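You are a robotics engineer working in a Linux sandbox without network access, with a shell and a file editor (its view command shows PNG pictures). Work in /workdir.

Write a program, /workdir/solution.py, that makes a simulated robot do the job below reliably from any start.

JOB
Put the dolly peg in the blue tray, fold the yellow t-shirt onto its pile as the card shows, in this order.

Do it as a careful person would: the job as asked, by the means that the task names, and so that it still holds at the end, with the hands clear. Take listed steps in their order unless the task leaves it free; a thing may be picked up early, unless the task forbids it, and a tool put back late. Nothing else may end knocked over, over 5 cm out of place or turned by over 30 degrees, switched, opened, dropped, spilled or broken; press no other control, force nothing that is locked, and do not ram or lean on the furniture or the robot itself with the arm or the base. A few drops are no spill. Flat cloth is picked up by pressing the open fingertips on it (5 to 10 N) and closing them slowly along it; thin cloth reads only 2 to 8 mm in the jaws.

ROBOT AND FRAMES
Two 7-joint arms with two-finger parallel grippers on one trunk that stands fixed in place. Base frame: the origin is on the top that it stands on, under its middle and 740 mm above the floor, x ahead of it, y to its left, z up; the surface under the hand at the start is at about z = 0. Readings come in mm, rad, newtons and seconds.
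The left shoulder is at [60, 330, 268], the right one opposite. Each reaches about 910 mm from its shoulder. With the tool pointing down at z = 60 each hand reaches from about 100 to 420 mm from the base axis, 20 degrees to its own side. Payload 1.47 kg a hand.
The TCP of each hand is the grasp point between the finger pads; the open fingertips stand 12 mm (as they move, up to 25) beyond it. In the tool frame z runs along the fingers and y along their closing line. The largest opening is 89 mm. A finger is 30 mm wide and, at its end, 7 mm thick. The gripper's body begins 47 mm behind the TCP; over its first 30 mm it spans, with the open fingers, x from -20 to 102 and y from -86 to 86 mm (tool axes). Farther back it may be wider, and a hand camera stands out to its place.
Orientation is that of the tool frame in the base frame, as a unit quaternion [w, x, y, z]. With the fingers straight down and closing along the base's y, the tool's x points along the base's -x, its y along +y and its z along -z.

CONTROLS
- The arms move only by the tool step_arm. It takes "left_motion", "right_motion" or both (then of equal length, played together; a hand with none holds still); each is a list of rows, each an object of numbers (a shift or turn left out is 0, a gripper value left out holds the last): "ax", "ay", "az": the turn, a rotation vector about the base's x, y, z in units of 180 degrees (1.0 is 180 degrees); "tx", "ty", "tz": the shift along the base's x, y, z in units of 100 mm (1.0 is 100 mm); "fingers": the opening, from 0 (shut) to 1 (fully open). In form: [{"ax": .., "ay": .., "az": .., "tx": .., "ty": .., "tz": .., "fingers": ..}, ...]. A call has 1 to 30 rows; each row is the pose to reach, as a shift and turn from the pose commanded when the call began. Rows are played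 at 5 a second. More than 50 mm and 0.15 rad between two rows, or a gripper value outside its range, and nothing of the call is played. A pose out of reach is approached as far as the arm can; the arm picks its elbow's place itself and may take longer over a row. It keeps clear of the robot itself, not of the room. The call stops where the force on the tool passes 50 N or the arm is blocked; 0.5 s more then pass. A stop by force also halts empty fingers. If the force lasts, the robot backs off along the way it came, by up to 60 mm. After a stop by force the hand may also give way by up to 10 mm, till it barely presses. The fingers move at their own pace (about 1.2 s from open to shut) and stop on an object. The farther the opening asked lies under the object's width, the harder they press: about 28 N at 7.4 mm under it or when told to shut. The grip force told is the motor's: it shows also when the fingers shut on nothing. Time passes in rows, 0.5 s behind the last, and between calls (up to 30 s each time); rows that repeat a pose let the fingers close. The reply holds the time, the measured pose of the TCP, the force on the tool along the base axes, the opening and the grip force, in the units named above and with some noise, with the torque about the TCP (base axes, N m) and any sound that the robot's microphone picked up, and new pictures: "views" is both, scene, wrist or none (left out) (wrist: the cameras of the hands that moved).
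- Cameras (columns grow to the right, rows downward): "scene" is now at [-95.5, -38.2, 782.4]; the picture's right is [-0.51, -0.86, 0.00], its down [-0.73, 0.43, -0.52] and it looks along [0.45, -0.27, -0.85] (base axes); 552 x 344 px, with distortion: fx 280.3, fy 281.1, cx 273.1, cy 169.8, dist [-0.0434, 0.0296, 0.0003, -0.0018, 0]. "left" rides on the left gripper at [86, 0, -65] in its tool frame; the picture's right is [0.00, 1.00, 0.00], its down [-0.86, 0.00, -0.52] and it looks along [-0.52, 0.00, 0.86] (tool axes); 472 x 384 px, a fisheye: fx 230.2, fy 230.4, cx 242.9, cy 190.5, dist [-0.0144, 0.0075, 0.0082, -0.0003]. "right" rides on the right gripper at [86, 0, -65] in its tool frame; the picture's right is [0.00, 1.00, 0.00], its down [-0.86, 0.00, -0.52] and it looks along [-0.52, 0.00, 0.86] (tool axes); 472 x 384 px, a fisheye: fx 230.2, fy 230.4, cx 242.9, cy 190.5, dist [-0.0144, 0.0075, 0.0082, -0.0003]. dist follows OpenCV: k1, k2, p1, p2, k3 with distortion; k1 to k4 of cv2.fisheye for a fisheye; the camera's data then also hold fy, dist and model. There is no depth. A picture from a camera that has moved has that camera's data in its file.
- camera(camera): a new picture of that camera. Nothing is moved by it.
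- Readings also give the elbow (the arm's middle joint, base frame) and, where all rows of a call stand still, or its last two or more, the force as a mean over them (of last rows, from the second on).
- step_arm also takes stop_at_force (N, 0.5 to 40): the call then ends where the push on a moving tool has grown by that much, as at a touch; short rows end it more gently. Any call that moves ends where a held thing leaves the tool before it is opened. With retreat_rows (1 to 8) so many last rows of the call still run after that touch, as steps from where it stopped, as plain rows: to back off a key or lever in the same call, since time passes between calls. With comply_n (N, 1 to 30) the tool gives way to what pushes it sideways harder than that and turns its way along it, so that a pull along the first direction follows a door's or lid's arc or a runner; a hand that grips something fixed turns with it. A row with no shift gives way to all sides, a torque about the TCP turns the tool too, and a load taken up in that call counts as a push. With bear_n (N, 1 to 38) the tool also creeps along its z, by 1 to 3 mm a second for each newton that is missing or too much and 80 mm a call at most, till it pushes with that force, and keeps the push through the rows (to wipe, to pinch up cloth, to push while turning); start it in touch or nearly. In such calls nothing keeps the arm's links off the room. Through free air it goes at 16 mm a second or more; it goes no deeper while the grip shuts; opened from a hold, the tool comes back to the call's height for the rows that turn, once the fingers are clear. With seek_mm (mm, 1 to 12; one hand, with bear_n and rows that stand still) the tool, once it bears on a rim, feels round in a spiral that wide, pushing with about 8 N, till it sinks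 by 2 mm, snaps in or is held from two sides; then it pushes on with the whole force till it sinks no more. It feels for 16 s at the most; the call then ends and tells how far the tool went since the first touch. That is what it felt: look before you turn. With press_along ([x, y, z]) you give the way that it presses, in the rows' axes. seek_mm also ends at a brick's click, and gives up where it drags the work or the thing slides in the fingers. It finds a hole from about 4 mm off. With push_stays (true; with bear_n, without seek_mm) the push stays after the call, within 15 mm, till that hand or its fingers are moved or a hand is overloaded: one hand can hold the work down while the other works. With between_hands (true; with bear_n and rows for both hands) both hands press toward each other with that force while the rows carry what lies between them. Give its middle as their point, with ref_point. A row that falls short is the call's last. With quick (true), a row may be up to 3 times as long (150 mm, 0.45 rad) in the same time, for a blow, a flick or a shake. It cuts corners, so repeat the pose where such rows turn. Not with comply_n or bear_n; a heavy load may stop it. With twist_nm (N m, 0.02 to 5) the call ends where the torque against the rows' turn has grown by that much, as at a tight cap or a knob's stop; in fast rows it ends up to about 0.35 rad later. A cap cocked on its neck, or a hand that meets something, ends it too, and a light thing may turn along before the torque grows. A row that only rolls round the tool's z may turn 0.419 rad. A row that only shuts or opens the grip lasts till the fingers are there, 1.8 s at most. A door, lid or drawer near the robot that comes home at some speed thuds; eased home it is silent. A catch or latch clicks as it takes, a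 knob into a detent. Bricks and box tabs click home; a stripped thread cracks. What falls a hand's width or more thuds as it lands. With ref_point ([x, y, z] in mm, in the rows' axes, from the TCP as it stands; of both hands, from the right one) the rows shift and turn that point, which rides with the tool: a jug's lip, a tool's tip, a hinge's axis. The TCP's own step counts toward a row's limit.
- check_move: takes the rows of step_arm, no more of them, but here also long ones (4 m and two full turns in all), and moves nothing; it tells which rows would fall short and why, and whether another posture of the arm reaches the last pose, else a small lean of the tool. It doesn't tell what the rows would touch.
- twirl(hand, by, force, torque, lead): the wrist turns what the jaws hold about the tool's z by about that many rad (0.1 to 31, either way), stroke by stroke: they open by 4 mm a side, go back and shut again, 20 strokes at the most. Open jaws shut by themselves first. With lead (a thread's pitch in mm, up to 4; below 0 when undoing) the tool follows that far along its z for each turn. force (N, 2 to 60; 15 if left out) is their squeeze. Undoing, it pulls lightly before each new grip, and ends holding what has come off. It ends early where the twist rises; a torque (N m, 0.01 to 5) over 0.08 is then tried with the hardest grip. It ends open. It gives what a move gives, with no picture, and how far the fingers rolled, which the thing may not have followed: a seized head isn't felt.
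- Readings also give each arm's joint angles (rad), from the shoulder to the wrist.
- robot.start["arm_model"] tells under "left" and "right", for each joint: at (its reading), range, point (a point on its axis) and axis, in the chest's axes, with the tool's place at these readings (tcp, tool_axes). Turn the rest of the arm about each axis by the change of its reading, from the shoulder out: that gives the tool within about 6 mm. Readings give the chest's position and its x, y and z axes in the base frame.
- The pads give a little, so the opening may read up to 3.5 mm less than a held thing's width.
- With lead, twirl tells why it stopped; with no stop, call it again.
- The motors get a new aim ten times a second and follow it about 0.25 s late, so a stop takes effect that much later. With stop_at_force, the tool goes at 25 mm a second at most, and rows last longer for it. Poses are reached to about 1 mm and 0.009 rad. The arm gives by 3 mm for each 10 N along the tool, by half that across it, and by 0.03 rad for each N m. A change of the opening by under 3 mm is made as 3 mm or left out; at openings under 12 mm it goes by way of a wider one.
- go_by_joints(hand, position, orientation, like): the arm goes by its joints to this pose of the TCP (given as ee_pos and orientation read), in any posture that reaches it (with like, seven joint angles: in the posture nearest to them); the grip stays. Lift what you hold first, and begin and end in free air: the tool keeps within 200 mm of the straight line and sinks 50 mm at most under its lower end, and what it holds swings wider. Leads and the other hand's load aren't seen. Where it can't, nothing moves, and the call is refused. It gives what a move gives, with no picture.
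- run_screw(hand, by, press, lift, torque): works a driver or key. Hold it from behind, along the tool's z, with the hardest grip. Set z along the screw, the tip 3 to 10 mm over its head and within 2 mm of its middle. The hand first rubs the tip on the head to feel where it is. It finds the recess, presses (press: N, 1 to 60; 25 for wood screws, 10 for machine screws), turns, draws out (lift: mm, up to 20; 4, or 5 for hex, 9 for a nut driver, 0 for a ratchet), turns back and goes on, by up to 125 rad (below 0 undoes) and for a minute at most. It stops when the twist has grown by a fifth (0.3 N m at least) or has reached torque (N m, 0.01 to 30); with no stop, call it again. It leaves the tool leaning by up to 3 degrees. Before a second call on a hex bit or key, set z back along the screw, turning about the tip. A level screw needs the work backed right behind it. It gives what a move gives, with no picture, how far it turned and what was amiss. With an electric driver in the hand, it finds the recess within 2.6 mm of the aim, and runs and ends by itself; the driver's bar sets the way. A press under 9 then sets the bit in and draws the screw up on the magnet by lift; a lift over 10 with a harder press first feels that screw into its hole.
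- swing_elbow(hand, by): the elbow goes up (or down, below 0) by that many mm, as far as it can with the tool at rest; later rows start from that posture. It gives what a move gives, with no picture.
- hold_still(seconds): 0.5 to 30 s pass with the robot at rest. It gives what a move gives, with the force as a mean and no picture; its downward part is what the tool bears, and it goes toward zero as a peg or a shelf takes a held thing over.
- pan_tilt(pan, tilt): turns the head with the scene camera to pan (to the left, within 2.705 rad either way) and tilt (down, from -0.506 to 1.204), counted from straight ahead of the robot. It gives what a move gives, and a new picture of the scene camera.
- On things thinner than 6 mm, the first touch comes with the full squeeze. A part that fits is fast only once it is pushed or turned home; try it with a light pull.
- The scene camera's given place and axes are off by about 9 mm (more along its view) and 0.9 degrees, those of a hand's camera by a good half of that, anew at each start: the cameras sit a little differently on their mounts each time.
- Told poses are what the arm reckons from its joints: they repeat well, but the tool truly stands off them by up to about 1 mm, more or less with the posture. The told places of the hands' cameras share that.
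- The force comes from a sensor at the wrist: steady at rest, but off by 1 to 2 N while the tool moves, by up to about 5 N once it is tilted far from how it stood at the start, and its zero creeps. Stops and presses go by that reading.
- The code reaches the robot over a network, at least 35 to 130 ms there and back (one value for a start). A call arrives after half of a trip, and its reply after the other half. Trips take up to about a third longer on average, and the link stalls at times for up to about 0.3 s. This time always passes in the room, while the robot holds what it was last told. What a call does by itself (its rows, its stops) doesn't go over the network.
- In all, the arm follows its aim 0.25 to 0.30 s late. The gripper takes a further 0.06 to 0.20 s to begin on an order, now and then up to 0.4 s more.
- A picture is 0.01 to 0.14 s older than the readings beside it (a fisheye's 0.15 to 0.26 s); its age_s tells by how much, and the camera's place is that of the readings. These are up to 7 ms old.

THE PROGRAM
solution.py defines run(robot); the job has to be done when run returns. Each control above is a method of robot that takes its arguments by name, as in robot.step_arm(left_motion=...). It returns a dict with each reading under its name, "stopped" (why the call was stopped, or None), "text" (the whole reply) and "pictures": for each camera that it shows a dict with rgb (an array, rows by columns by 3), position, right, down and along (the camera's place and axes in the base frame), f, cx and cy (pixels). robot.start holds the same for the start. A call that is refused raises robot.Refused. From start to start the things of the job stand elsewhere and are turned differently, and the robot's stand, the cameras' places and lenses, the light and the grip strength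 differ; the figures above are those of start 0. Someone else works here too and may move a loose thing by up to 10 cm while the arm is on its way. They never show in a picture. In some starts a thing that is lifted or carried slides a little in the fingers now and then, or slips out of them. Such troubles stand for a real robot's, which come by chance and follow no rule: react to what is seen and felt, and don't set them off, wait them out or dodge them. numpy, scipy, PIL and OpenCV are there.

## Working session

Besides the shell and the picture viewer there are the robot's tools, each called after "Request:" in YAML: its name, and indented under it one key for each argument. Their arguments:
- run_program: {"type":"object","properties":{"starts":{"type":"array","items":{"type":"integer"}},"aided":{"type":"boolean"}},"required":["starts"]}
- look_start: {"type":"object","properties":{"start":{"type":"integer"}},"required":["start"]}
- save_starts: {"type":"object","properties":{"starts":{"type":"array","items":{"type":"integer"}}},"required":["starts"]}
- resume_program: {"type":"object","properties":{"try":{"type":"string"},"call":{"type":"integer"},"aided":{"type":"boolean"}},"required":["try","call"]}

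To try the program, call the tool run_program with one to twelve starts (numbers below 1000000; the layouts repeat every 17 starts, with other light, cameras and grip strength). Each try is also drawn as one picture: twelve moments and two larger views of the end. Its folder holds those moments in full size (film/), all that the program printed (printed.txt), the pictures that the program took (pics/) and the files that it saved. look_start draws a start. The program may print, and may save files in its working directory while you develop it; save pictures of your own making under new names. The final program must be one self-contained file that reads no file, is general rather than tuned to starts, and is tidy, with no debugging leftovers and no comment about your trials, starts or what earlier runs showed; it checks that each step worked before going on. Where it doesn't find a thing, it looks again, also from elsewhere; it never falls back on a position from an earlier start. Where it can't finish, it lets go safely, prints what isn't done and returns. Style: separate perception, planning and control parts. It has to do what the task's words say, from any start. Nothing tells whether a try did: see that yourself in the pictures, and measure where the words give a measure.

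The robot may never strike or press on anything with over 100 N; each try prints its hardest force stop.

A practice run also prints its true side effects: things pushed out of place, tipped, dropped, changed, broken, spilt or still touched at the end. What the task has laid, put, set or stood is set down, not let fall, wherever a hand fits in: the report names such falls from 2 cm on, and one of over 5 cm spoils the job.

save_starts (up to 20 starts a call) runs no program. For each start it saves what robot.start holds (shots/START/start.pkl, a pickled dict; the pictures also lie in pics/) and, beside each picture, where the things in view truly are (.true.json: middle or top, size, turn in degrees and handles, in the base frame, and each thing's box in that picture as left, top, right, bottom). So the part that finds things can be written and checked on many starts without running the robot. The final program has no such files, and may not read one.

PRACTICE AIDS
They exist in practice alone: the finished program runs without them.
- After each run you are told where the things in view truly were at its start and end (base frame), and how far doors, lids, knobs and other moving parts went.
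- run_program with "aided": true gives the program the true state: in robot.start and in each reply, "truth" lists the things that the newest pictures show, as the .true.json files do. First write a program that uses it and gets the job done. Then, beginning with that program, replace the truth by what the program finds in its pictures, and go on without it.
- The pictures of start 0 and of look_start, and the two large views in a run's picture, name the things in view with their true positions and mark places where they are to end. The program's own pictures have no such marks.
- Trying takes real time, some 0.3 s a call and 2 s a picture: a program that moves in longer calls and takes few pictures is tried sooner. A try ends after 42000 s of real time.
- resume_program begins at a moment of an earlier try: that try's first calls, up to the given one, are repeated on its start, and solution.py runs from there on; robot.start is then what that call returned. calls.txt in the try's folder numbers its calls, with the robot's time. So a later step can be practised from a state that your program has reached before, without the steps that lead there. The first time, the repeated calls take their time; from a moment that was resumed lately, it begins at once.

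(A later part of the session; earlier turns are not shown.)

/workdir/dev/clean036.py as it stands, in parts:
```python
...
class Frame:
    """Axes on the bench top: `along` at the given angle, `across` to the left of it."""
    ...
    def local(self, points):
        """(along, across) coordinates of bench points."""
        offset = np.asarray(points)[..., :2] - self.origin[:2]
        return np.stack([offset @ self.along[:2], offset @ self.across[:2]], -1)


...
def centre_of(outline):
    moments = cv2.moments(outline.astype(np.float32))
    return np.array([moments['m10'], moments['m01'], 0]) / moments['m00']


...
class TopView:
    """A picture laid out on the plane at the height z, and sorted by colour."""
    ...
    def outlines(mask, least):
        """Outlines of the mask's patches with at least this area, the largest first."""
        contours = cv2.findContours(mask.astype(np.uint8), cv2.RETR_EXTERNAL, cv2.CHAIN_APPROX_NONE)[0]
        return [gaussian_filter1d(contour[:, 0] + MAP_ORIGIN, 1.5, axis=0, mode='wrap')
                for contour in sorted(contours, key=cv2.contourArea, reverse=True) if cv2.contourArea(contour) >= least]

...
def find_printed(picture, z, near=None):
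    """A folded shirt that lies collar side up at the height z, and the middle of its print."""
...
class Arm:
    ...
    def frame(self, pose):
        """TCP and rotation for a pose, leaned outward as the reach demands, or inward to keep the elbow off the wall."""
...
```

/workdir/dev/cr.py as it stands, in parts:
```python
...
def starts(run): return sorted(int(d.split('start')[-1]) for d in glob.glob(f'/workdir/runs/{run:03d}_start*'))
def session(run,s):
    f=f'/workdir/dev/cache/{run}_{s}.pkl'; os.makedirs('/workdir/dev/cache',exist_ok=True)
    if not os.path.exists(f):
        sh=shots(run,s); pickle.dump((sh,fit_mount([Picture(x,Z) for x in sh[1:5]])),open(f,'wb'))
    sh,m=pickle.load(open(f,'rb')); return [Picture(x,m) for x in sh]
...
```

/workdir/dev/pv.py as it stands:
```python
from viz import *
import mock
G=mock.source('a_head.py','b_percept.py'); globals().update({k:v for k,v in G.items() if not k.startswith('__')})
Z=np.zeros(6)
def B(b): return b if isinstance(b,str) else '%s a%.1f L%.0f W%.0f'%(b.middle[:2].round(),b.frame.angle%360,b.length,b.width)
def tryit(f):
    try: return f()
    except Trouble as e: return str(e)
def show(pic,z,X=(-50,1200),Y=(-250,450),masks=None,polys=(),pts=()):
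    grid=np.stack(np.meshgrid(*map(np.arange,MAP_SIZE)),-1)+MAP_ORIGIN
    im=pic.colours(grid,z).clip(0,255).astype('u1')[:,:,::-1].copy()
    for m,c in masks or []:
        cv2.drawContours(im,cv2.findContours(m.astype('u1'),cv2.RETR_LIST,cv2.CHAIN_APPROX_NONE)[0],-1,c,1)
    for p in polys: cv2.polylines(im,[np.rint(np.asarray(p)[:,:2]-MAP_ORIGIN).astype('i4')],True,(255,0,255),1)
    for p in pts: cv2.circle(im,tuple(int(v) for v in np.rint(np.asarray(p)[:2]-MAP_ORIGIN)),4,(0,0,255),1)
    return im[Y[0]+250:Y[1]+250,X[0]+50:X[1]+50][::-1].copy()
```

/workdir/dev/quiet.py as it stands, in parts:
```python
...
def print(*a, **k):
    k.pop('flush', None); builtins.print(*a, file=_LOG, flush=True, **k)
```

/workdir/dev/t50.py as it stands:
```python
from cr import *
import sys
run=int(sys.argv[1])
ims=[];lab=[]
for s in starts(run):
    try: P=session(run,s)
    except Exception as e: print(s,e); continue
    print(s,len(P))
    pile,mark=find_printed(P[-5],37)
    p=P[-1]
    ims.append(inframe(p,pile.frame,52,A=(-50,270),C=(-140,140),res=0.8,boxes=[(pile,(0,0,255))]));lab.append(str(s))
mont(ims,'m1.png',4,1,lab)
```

```bash
cd /workdir; cat src/c_plan.py; cat src/e_job.py
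```

```text
# ================================================================ planning

LEVEL = np.zeros(3)
LEFT_REACH = 800       # how far from its shoulder the left hand can lay cloth down
FLIP_STATION = 565     # the farthest place along the bench where both hands can lay the packet
ROLL_MARGIN = 17       # the wrist can't roll its camera to within this angle of the arm's base
ELBOW_ROOM = 16        # the left hand leans by this angle to keep clear of the right one
LEAST_SPREAD = 63      # the hands keep at least this far off the middle between them
HEM_SLACK = -15        # how far outside the fold line the side's fold is aimed, at the hem
SLEEVE_SLACK = 16      # and at the sleeve, which is drawn on as the fingers slide off it
SLEEVE_TUCK = 22       # the sleeve is laid this far toward the hem, which tucks the shoulder in
HEM_DRIFT = 8          # the hem drifts to the right by this much as it is carried and the packet is turned over
STACK_GATHER = 31      # how much of the packet's side is pinched to carry it, if its halves lie flush
STACK_LEAN = 15        # the hand leans back by this angle as it lays the packet on the pile


@dataclass(frozen=True)
class Pose:
    """A hand's pose. The hand's camera sits on the side opposite to `yaw`; the jaws close across it."""
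    tip: np.ndarray             # the fingertips' lowest point
    yaw: float
    lean: np.ndarray = None     # where the fingers point off the vertical, as a vector in degrees
    gap: float = None           # opening of the jaws; None keeps it
    brink: np.ndarray = None    # for a pinch astride a thick edge: the way from the cloth to the bare bench
    anchor: np.ndarray = None   # the way to the fingertip that stays in place in a pinch, so that no layer is dragged

    def __post_init__(self):
        object.__setattr__(self, 'tip', np.array(self.tip, float))
        object.__setattr__(self, 'lean', LEVEL if self.lean is None else self.lean)

    def moved(self, shift, **changes):
        return replace(self, tip=self.tip + shift, **changes)


@dataclass
class Stroke:
    """One handling of the cloth. For each hand: where it pinches, the legs of its way, and how it lets go."""
    grips: dict
    legs: list
    release: dict
    thickness: dict = None      # the least opening that shows all layers to be held
    inward: np.ndarray = None   # which way a pinch is shifted to take more cloth
    back: np.ndarray = None     # which way the hand's way must then be shifted, if at all


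def view_of(place, yaw, height):
    """A pose from which the hand's camera sees a place in the clear part of its picture."""
    return Pose(place * [1, 1, 0] + (55 - 0.35 * height) * heading(yaw) + height * UP, yaw)


def far_view_of(place, shoulder, aside=0.0):
    """A pose from which the hand's camera looks straight down on a far place."""
    outward = bearing(place - shoulder)
    return Pose(Frame(place, outward).point(-45, aside, 270), outward + 180, 28 * heading(outward))


def edge_grip(edge, outward, gather, yaw):
    """One finger just outside the cloth's edge, the other `gather` mm inside it."""
    gap = gather + 6
    return Pose(edge * [1, 1, 0] + outward * (6 - gap / 2) + UP, yaw, gap=gap)


def corner_pose(frame, half, shoulders, hand, ahead, height, forward=0.0):
    """A hand that holds an edge `half` off its middle, clear of the other hand, with its camera on the outside."""
    half = max(half, LEAST_SPREAD)
    if hand == 'left':
        tip = frame.point(ahead, half, height)
        yaw = min(frame.angle + 270, bearing(tip - shoulders[hand]) + 360 - ROLL_MARGIN)
        return Pose(tip, yaw, forward * frame.along - ELBOW_ROOM * frame.across)
    tip = frame.point(ahead, -half, height)
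    return Pose(tip, max(frame.angle + 85, bearing(tip - shoulders[hand]) + ROLL_MARGIN), forward * frame.along)


def sweep_off(pose, forward, gap, length, lead=4):
    """Opens a little and slides on, so that the pinched edge drops flat behind the fingers."""
    steps = ((0.25 * lead, 0), (0.5 * lead, 0), (lead, 0), (max(0.35 * length, lead + 4), 0), (0.7 * length, 0),
             (length, 2), (length + 3, 25), (0.5 * length, 80))
    return [pose.moved(forward * ahead + UP * up, gap=gap) for ahead, up in steps]


def plan_workspace(tray):
    """Where the shirt is folded: the middle of its hem, clear of the tray and within reach of both hands."""
    frame = Frame(np.array([300.0, 176.0, 0.0]), -15)
    return Frame(frame.origin + [max(0.0, frame.local(tray.corners)[:, 0].max() + 46), 0, 0], frame.angle)


def plan_turn_over(shirt, goal, half):
    """Lifts the shirt by one fold line and lays it face down on `goal`, which also brings that side in."""
    frame, inset = shirt.frame, 20
    span = shirt.shoulder - 24 - inset
    grips = {'left': Pose(frame.point(inset, half + 20, 3), frame.angle + 270, frame.along, gap=50),
             'right': Pose(frame.point(shirt.shoulder - 18, half - 3, 4), frame.angle + 360, 8 * frame.along, gap=30)}

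    def both(left, angle, extra=0.0, tilt=0.0):
        right = left + span * heading(angle) - extra * heading(angle + 90)
        return Pose(left, angle + 270), Pose(right, angle + 360, tilt * heading(angle + 90))

    start, end = grips['left'].tip, goal.point(inset, 22 - half)
    peeled = start - 110 * frame.across - 35 * frame.along + 196 * UP
    hanging = end + 380 * goal.across + 335 * UP
    swung = (peeled + hanging) / 2 * [1, 1, 0] + 30 * goal.across + 340 * UP
    turn = [both(peeled, frame.angle + 10), both(swung, (frame.angle + 10 + goal.angle) / 2), both(hanging, goal.angle - 2)]
    lay = [both(end + ahead * goal.across + height * UP, goal.angle, extra, tilt)
           for ahead, height, extra, tilt in ((280, 205, 0, 0), (110, 75, 8, 0), (30, 28, 14, 4), (0, 10, 16, 5))]
    legs = [dict(zip(HANDS, map(list, zip(*leg)))) for leg in (turn, lay)]
    left, right = lay[-1]
    release = {'left': sweep_off(left, LEVEL, 30, 45), 'right': sweep_off(right, -goal.across, 30, 15)}
    return Stroke(grips, legs, release, {'left': 3.1, 'right': 2.5}, frame.along)


def plan_side(shirt, width, span):
    """Folds the far side over, by its hem corner and its sleeve tip, to leave a strip of this width.

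    A creased sleeve is drawn out on the way, so its length is taken from the spread shirt's span.
    """
    frame = shirt.frame
    corner, tip = shirt.hem_corner + 15 * frame.along, shirt.sleeve_tip - 5 * frame.along
    creased = max(0.0, (span + width) / 2 - 8 - frame.local(tip)[1])
    grips, arcs = {}, {}
    for hand, edge, gather, slack, tuck, height, tilt in (('left', corner, 16, HEM_SLACK, 0, 16, 20),
                                                          ('right', tip, 20, SLEEVE_SLACK - creased / 2, SLEEVE_TUCK, 22, 12)):
        radius = frame.local(edge)[1] - width - slack
        if radius < 20:    # this end is already folded in
            continue
        grips[hand] = edge_grip(edge, frame.across, gather, frame.angle + 180)
        arcs[hand] = [grips[hand].moved(-frame.across * radius * (1 - math.cos(part * math.pi)) - frame.along * tuck * part
                                        + UP * (0.75 * radius * math.sin(part * math.pi) + height * part),
                                        lean=tilt * part * frame.across, gap=None)
                      for part in (0.3, 0.5, 0.7, 0.86, 1.0)]
    if not grips:
        raise Missed('no side is left to fold in')
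    release = {hand: sweep_off(arc[-1], -frame.across, 16, 45) for hand, arc in arcs.items()}
    return Stroke(grips, [arcs], release, dict.fromkeys(HANDS, 1.2), -frame.across, frame.across)


def plan_hem_lift(strip, shoulders):
    """Raises the hem by its corners and draws the strip back till its collar end is within reach of both hands.

    Also gives the station along the strip at which the collar end then lies.
    """
    frame, half = strip.frame, strip.width / 2 - 16
    grips = {hand: replace(corner_pose(frame, half - 2, shoulders, hand, 15, 1), gap=42) for hand in HANDS}
    grips['left'] = replace(grips['left'], brink=-frame.along)
    back = max(0.0, np.linalg.norm((frame.point(strip.length, strip.width / 2) - shoulders['left'])[:2]) - LEFT_REACH)
    leg = {hand: [corner_pose(frame, half, shoulders, hand, *place) for place in ((35 - back / 2, 80), (64 - back, 100))]
           for hand in HANDS}
    return Stroke(grips, [leg], {}, dict.fromkeys(HANDS, 2.3), frame.along), strip.length - max(0.0, back - 12)


def plan_hem_lay(strip, shoulders, collar, length):
    """Lays the raised hem toward the collar end, now at the station `collar`, to leave a packet of this length."""
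    frame, half = strip.frame, strip.width / 2 - 16
    end = collar - (2 * length - strip.length + 65)

    def pose(hand, short, height):
        part = max(1 - short / 175, 0)
        tilt = -22 * part if hand == 'right' else 0
        return corner_pose(frame, half, shoulders, hand, end - short, height, tilt).moved(HEM_DRIFT * part * frame.across)

    leg = {hand: [pose(hand, *place) for place in ((200, 84), (140, 74), (80, 58), (34, 47), (0, 43))] for hand in HANDS}
    return Stroke({}, [leg], {hand: sweep_off(path[-1], frame.along, 18, 36) for hand, path in leg.items()})


def plan_flip_goal(packet, pile):
    """Where the packet is laid collar side up: within reach of both hands, with one side toward the pile."""
    last = nearest_turn(pile.frame.angle + 90, 0)
    first = float(np.clip(last, -30, -20))
    middle = pile.middle + (FLIP_STATION - pile.middle[0]) * np.array([1, math.tan(math.radians((first + last) / 2)), 0])
    middle[1] = np.clip(middle[1], 140, 200)
    return Box.around(middle, first + 270, packet.length, packet.width, packet.top)


def plan_flip(packet, goal, shoulders):
    """Lifts the packet by the corners of its folded edge, turns it as it hangs and lays it down on its other face."""
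    frame, last = packet.frame, Frame(goal.frame.origin, goal.frame.angle - 180)
    gap, hanging = 45, packet.length - 28

    def both(way):
        return {hand: [corner_pose(axes, packet.width / 2 - 22, shoulders, hand, *place) for axes, *place in way]
                for hand in HANDS}

    grips = {hand: replace(path[0], gap=gap, anchor=frame.along) for hand, path in both([(frame, gap / 2 - 6, 6, 4)]).items()}
    run_up = hanging + 85
    midway = Frame((frame.point(90) + last.point(-run_up)) / 2, (frame.angle + last.angle) / 2)
    lift = both([(frame, 45, 90), (frame, 75, 165), (frame, 90, hanging + 12)])
    turn = both([(midway, 0, hanging + 15), (last, -run_up, hanging + 12)])
    lay = both([(last, -short, height, -tilt) for short, height, tilt in
                ((run_up - 45, hanging - 35, 0), (160, 115, 4.5), (90, 62, 10.5), (45, 32, 15), (20, 22, 15))])
    release = {hand: sweep_off(path[-1], last.along, 34, 41, 10) for hand, path in lay.items()}
    return Stroke(grips, [lift, turn, lay], release, dict.fromkeys(HANDS, 3.0), frame.along)


def plan_stack_goal(packet, pile, lean_in):
    """Where the packet is aimed: a hand that must lean to reach the pile lays it down shifted and turned by that lean."""
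    frame = pile.frame
    lean = lean_in(Pose(frame.point(pile.length / 2, 55, pile.top + 20), frame.angle, -STACK_LEAN * frame.across))
    along, across = lean @ frame.along, lean @ frame.across
    middle = frame.point(pile.length / 2 - 7 - 0.55 * along, -0.3 * across)
    return Box.around(middle, frame.angle - 3 - 0.42 * along - 0.1 * across, packet.length, packet.width, pile.top)


def plan_stack(packet, goal):
    """Takes the packet by the middle of one side, trails it along the bench and draws it steeply up onto the pile.

    It follows the hand like a trailer, so the way is planned for a point behind the hand.
    """
    first, last = (nearest_turn(box.frame.angle + 90, 0) for box in (packet, goal))
    station, behind = 0.525 * packet.length, 60
    gather = float(np.clip(packet.bulge + 17, STACK_GATHER, 56))
    grip = edge_grip(packet.frame.point(station, packet.flank), heading(first), gather, first + 270)
    grip = grip.moved(4 * UP, brink=heading(first), anchor=-heading(first))
    near = Frame(goal.frame.point(station, -packet.width / 2), last)
    hanging, reach = packet.width - gather / 2 - 36, packet.width - 0.7 * gather - 6

    def pose(tip, angle, lean=10):
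        return Pose(tip, angle + 270, -lean * heading(angle))

    ends = [grip.tip * [1, 1, 0] - behind * heading(first), near.point(-5 - behind)]
    span = np.linalg.norm(ends[1] - ends[0])
    axle = CubicHermiteSpline([0, 1], ends, [span * heading(first), span * heading(last)])
    trail = []
    for part, height in ((0.1, 55), (0.3, 85), (0.5, 93), (0.75, (85 + hanging) / 2), (1, hanging)):
        angle = bearing(axle(part, 1))
        trail.append(pose(axle(part) + behind * heading(angle) + height * UP, angle))
    climb = [pose(near.point(ahead, 0, goal.top + height), last) for ahead, height in ((45, hanging - 32), (100, hanging - 57))]
    lay = [pose(near.point(ahead, 0, goal.top + height), last, STACK_LEAN) for ahead, height in ((reach - 22, 52), (reach, 20))]
    legs = [{'right': leg} for leg in (trail, climb, lay)]
    release = {'right': sweep_off(lay[-1], near.along, 36, 37, 12)}
    return Stroke({'right': grip}, legs, release, {'right': 5.6}, -heading(first), -near.along)


# ================================================================ the job

PARKED = Pose((200, 480, 250), 180)
BENCH_MIDDLE = np.array([475.0, 95.0, 0.0])
MOVED = 35        # cloth that has shifted by this much since it was looked at has been moved
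EDGE_SLACK = 25   # how far the folded shirt may end off the pile's edges
OVERVIEWS = [view_of(BENCH_MIDDLE + [aside, 12, 0], 270, height) for aside, height in ((0, 320), (200, 280), (-200, 280))]


class Job:
    def __init__(self, robot):
        self.rig = Rig(robot)
        self.shoulders = {hand: arm.shoulder for hand, arm in self.rig.arms.items()}
        self.mount = np.zeros(6)
        self.tray = self.pile = self.spread = self.last_picture = None
        self.undone = ['putting the dolly peg in the blue tray', 'folding the yellow t-shirt onto its pile']

    @property
    def fold_line(self):
        """How far from its middle the shirt is folded."""
        return self.pile.width / 2 + 2

    def picture(self):
        self.last_picture = Picture(self.rig.photograph(), self.mount)
        return self.last_picture

    def look(self, pose):
        self.rig.travel('right', pose)
        if self.rig.width('right') < FULL_GAP - 5:
            self.rig.set_gaps({'right': FULL_GAP})
        return self.picture()

    def search(self, finder, poses):
        """Looks from one pose after another till the finder has what it wants."""
        for pose in poses:
            try:
                return finder(self.look(pose))
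            except NotSeen as failure:
                last = failure
        raise last

    def search_around(self, finder, place, yaw, height):
        return self.search(finder, [view_of(place, yaw, height), view_of(place, yaw - 20, height + 70),
                                    view_of(place, 180, height + 70)])

    def calibrate(self):
        self.rig.travel('left', PARKED)
        middle = self.search(lambda picture: centre_of(spread_outline(TopView(picture, CLOTH_TOP))), OVERVIEWS)
        pictures = [self.look(view_of(middle + [aside, out, 0], yaw, height))
                    for aside, out, yaw, height in ((0, 0, 270, 330), (0, 20, 190, 220), (0, 60, 110, 300), (200, 20, 270, 280))]
        self.mount = fit_mount(pictures)

    # ---------------------------------------------------------------- the peg

    def pick_peg(self, peg):
        rig = self.rig
        for _ in range(4):
            grip = Pose(peg.middle + UP * (peg.top - 13), nearest_turn(peg.frame.angle, 240, 180))
            before, peg = peg, find_peg(self.look(grip.moved(120 * UP)), peg.top - 8)
            if np.linalg.norm(peg.middle - before.middle) < 12:
                break
        grip = Pose(peg.middle + UP * (peg.top - 13), nearest_turn(peg.frame.angle, grip.yaw, 180), gap=49)
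        rig.move({'right': [grip.moved(70 * UP), grip.moved(40 * UP), grip.moved(15 * UP), grip]}, step=20)
        rig.set_gaps({'right': 0})
        rig.move({'right': [grip.moved(42 * UP, gap=None)]})
        return self.holds_peg()

    def holds_peg(self):
        return 9 < self.rig.width('right') < 22

    def place_peg(self, tray):
        rig = self.rig
        for _ in range(3):
            yaw = nearest_turn(tray.frame.angle, 265, 180)
            low = Pose(tray.middle + 50 * UP, yaw)
            rig.move({'right': [low, low.moved(20 * heading(yaw) + 60 * UP)]})
            if not self.holds_peg():
                return
            before, tray = tray, find_tray(self.picture())
            if np.linalg.norm(tray.middle - before.middle) < 15:
                break
        place = Pose(tray.middle + 9 * UP, nearest_turn(tray.frame.angle, yaw, 180))
        rig.move({'right': [place.moved(45 * UP), place.moved(26 * UP)]}, step=20)
        if not self.holds_peg():
            return
        rig.lower(['right'], 26)
        rig.set_gaps({'right': 40})
        rig.move({'right': [place.moved(80 * UP)]})

    def peg_is_stowed(self):
        picture = self.look(view_of(self.tray.middle, 270, 170))
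        self.tray = find_tray(picture)
        return self.tray.distance(find_peg(picture, 12).corners).max() < 3

    def stow_peg(self):
        for _ in range(5):
            self.tray = self.search(find_tray, OVERVIEWS)
            with suppress(NotSeen, Stopped):
                peg = self.search(find_peg, OVERVIEWS)
                if self.tray.distance(peg.middle) < 40 and self.peg_is_stowed():
                    return
                if self.pick_peg(peg):
                    self.place_peg(self.tray)
                    if self.peg_is_stowed():
                        return
            self.rig.let_go()
        raise Trouble('the peg is not in the tray')

    # ---------------------------------------------------------------- looking at the shirt

    def measure_pile(self, near, asides):
        pictures = [self.look(far_view_of(near, self.shoulders['right'], aside)) for aside in asides]
        top = height_of(pictures, [find_printed(picture, 45, near)[1] for picture in pictures], 45)
        return replace(find_printed(pictures[-1], top - 3, near)[0], top=top + 5)

    def see_pile(self, near=None):
        """Measures the pile where it was last seen; if it isn't there, searches the bench for it."""
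        if near is not None:
            with suppress(NotSeen):
                return self.measure_pile(near, (130, 0))
        near = self.search(lambda picture: find_printed(picture, 35, near)[0], OVERVIEWS[1:] + OVERVIEWS[:1]).middle
        with suppress(NotSeen):
            return self.measure_pile(near, (130, 0))
        return self.measure_pile(near, (90, -30))

    def see_spread(self, _=None):
        return self.search(lambda picture: find_shirt(picture, self.fold_line), OVERVIEWS)

    def see_half_folded(self, strip):
        return self.search_around(lambda picture: find_half_folded(picture, strip, self.pile),
                                  strip.frame.point(strip.length / 2, 75), strip.frame.angle + 270, 290)

    def see_strip(self, strip):
        return self.search_around(lambda picture: find_folded(picture, strip, self.pile),
                                  strip.middle, strip.frame.angle + 270, 250)

    def see_packet(self, packet):
        return self.search_around(lambda picture: find_folded(picture, packet, self.pile),
                                  packet.middle, packet.frame.angle + 270, 170)

    def see_flipped(self, packet):
        self.pile = self.see_pile(self.pile.middle)
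        return self.search_around(lambda picture: find_folded(picture, packet, self.pile, collar_up=True),
                                  packet.middle, packet.frame.angle, 170)

    def see_stacked(self, pile):
        stacked = self.see_pile(pile.middle)
        if stacked.top < pile.top + 10:
            raise NotSeen('the shirt is not on the pile')
        return stacked

    # ---------------------------------------------------------------- handling the shirt

    def take(self, stroke):
        """Pinches the cloth, again and deeper where too little is held. Tells how much deeper, for each hand."""
        rig, planned_from = self.rig, self.last_picture
        for hand in ('right', 'left'):
            if hand in stroke.grips:
                rig.travel(hand, stroke.grips[hand].moved(110 * UP))
        if 'right' in stroke.grips and cloth_shift(planned_from, self.picture(), stroke.grips['right'].tip) > MOVED:
            raise Missed('the shirt has been moved')
        grips, weak = dict(stroke.grips), list(stroke.grips)
        for attempt in range(3):
            if attempt:
                rig.move({hand: [grip.moved(4 * UP, gap=None)] for hand, grip in grips.items()})
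                rig.set_gaps({hand: grips[hand].gap for hand in weak})
                grips.update({hand: grips[hand].moved(4 * stroke.inward, gap=grips[hand].gap + 10) for hand in weak})
            rig.pinch({hand: grips[hand] for hand in weak})
            rig.move({hand: [grip.moved(24 * UP, gap=None)] for hand, grip in grips.items()})
            weak = [hand for hand in grips if rig.width(hand) < stroke.thickness[hand]]
            if not weak:
                break
        if min(map(rig.width, grips)) < 1:
            raise Missed('the cloth could not be pinched')
        return {hand: grip.gap - stroke.grips[hand].gap for hand, grip in grips.items()}

    def perform(self, stroke):
        deeper = self.take(stroke) if stroke.grips else {}
        for leg in (*stroke.legs, stroke.release):
            if stroke.back is not None:
                leg = {hand: [pose.moved(deeper[hand] * stroke.back) for pose in path] for hand, path in leg.items()}
            self.rig.move(leg)
        if 'left' in stroke.release:
            self.rig.travel('left', PARKED)

    def turn_over(self, shirt):
        self.spread = shirt
        goal = plan_workspace(self.tray)
        self.perform(plan_turn_over(shirt, goal, self.fold_line))
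        return Box(goal, shirt.length, 2 * self.fold_line, 6)

    def fold_side(self, shirt):
        width = 2 * self.fold_line
        self.perform(plan_side(shirt, width, self.spread.span))
        return Box(Frame(shirt.frame.point(0, width / 2 + 6), shirt.frame.angle), shirt.length, width, 6)

    def fold_hem(self, strip):
        lift, collar = plan_hem_lift(strip, self.shoulders)
        length = self.pile.length - 2
        self.perform(lift)
        self.perform(plan_hem_lay(strip, self.shoulders, collar, length))
        return Box(Frame(strip.frame.point(collar - length), strip.frame.angle), length, strip.width + 12, 14)

    def flip(self, packet):
        goal = plan_flip_goal(packet, self.pile)
        self.perform(plan_flip(packet, goal, self.shoulders))
        return goal

    def stack(self, packet):
        self.perform(plan_stack(packet, plan_stack_goal(packet, self.pile, self.rig.arms['right'].lean)))
        return self.pile

    def fold_shirt(self):
        """Does the steps in turn. A look after each one tells whether it has worked; one that left no trace is repeated."""
        steps = (self.turn_over, self.fold_side, self.fold_hem, self.flip, self.stack)
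        looks = (self.see_spread, self.see_half_folded, self.see_strip, self.see_packet, self.see_flipped, self.see_stacked)
        self.pile = self.see_pile()
        shirt, expected = self.see_spread(), None
        for step, look_before, look_after in zip(steps, looks, looks[1:]):
            for tries_left in (2, 1, 0):
                try:
                    goal = step(shirt)
                    shirt, expected = look_after(goal), goal
                    break
                except Trouble:
                    if not tries_left:
                        raise
                    self.rig.let_go()
                    self.rig.travel('left', PARKED)
                    shirt = look_before(expected)
        offset = np.abs(self.pile.frame.local(shirt.corners) - self.pile.frame.local(self.pile.corners)).max()
        if offset > EDGE_SLACK:
            raise Trouble(f'it lies on the pile, but with a corner {offset:.0f} mm off')

    def run(self):
        self.calibrate()
        for part in (self.stow_peg, self.fold_shirt):
            part()
            self.undone.pop(0)


def run(robot):
    job = Job(robot)
    try:
        job.run()
    except (Trouble, robot.Refused) as trouble:
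        print(f'Not done: {" and ".join(job.undone)} ({trouble}).')
        with suppress(Trouble, robot.Refused):
            job.rig.let_go()
```

```bash
cd /workdir/dev; export PYTHONPATH=.:$PYTHONPATH; cat > meas2.py <<'E'
from cr import *
import sys
def measure(pe,pile,z=49):
    v=TopView(pe,z); o=min(v.outlines(v.cloth,15000),key=lambda o:np.linalg.norm(centre_of(o)-pile.middle))
    pa,pc=pile.frame.local(o).T; pa=pa+(229-pile.length)/2
    best=None
    for d in np.arange(-10,10.1,0.5):
        a,c=Frame(pile.frame.origin,pile.frame.angle+d).local(o).T
        ar=np.ptp(a)*np.ptp(c)
        if best is None or ar<best[0]: best=(ar,d,a-a.min(),c)
    _,d,a,c=best
    st=np.arange(15,a.max()-25,6); hi=np.array([c[np.abs(a-x)<4].max() for x in st]); lo=np.array([c[np.abs(a-x)<4].min() for x in st])
    ct=np.arange(np.median(lo)+15,np.median(hi)-15,6); ah=np.array([a[np.abs(c-x)<4].max() for x in ct]); al=np.array([a[np.abs(c-x)<4].min() for x in ct])
    fill=abs(cv2.contourArea(np.c_[a,c].astype(np.float32)))/best[0]
    return dict(W=np.median(hi-lo),Wmax=np.ptp(c),L=np.ptp(a),far=c.max()-np.median(hi),near=np.median(lo)-c.min(),collar=a.max()-np.median(ah),fold=np.median(al)-a.min(),ang=d,fill=100*fill,
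                e_far=pc.max()-94.5,e_near=-94.5-pc.min(),e_fold=-pa.min(),e_collar=pa.max()-229)
for run in map(int,sys.argv[1:]):
    R=[]
    for s in starts(run):
        P=session(run,s)
        try: m=measure(P[-1],find_printed(P[-5],37,np.array([950.,150,0]))[0])
        except Exception as e: print(s,'ERR',e); continue
        R.append(list(m.values())); print('%-6s'%s,' '.join('%8.0f'%v for v in R[-1]))
    R=np.array(R); print(' '*6,' '.join('%8s'%k for k in m)); print('%-6s'%'mean',' '.join('%8.1f'%v for v in R.mean(0))); print('%-6s'%'std',' '.join('%8.1f'%v for v in R.std(0)));print()
E
python meas2.py 36 34; python t50.py 36
```

```text
80          188      203      218       11        4        6        1       -2       77        3       12        1       -8
83          188      204      224        6       10        8        1        0       76        8        7       -2       -3
88          192      209      228        6       10        6        1       -0       86        9       10       -1        1
90          181      201      232       12        7        7        1       -2       85        8        4       -2        7
92          186      204      224       10        8        8        1       -6       76        2       13        8       -7
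98          195      214      230       12        8        7        0        0       85       15       10       -1        2
104         190      203      229        6        8        9        1       -2       87        1       13        1        2
110         183      197      231        5        8        6        1       -2       88       -3       11        3        1
116         192      207      229        4       11        6        1        0       87        6       12        3       -3
119         186      206      227       13        7        8        1       -1       84        8        8        1       -2
123         186      203      229        6       11        9        2       -2       86        8        6       -0        2
125         184      197      231        7        6        8        1       -4       87        2        6        7        0
              W     Wmax        L      far     near   collar     fold      ang     fill    e_far   e_near   e_fold e_collar
mean      187.6    204.1    227.7      8.2      8.0      7.4      1.0     -1.6     83.7      5.7      9.3      1.5     -0.6
std         3.8      4.5      3.7      3.0      2.0      1.0      0.5      1.7      4.3      4.7      2.9      3.2      4.1

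93          187      200      239       10        2       11        1       -3       87       14       -3        4        8
94          184      203      229       15        2        8        4       -6       83        6        8       -2        4
96          188      194      226        5        1        9        2       -1       80       12       -7       -2        1
97          209      217      242        3        5       15        1       -0       87       -8       35        0       13
99          188      202      234        4       10       12        1        2       86       12        0       -3       11
101         194      214      239        3       17        9        1        2       85       10       15        1        9
102         184      196      239       10        2        6        2        2       89        2        7        0       11
106         182      201      234       10        9        9        2        3       86       10        1       -3       12
107         193      205      243        4        7        9        0       -2       86        1       14        7        8
108         182      194      232        5        7        7        1       -6       89       -3       12       11        3
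112         190      202      238        9        4       12        2        2       85       16       -2       -2       11
120         192      213      234       10       10        7        2        3       86       10       13       -1        9
              W     Wmax        L      far     near   collar     fold      ang     fill    e_far   e_near   e_fold e_collar
mean      189.5    203.4    235.7      7.4      6.4      9.6      1.5     -0.3     85.7      6.8      7.9      1.0      8.4
std         7.0      7.2      5.0      3.7      4.5      2.4      1.0      3.2      2.4      6.9     10.9      4.1      3.7

80 27
83 27
88 27
90 27
92 27
98 27
104 27
110 27
116 27
119 27
123 27
125 27
```

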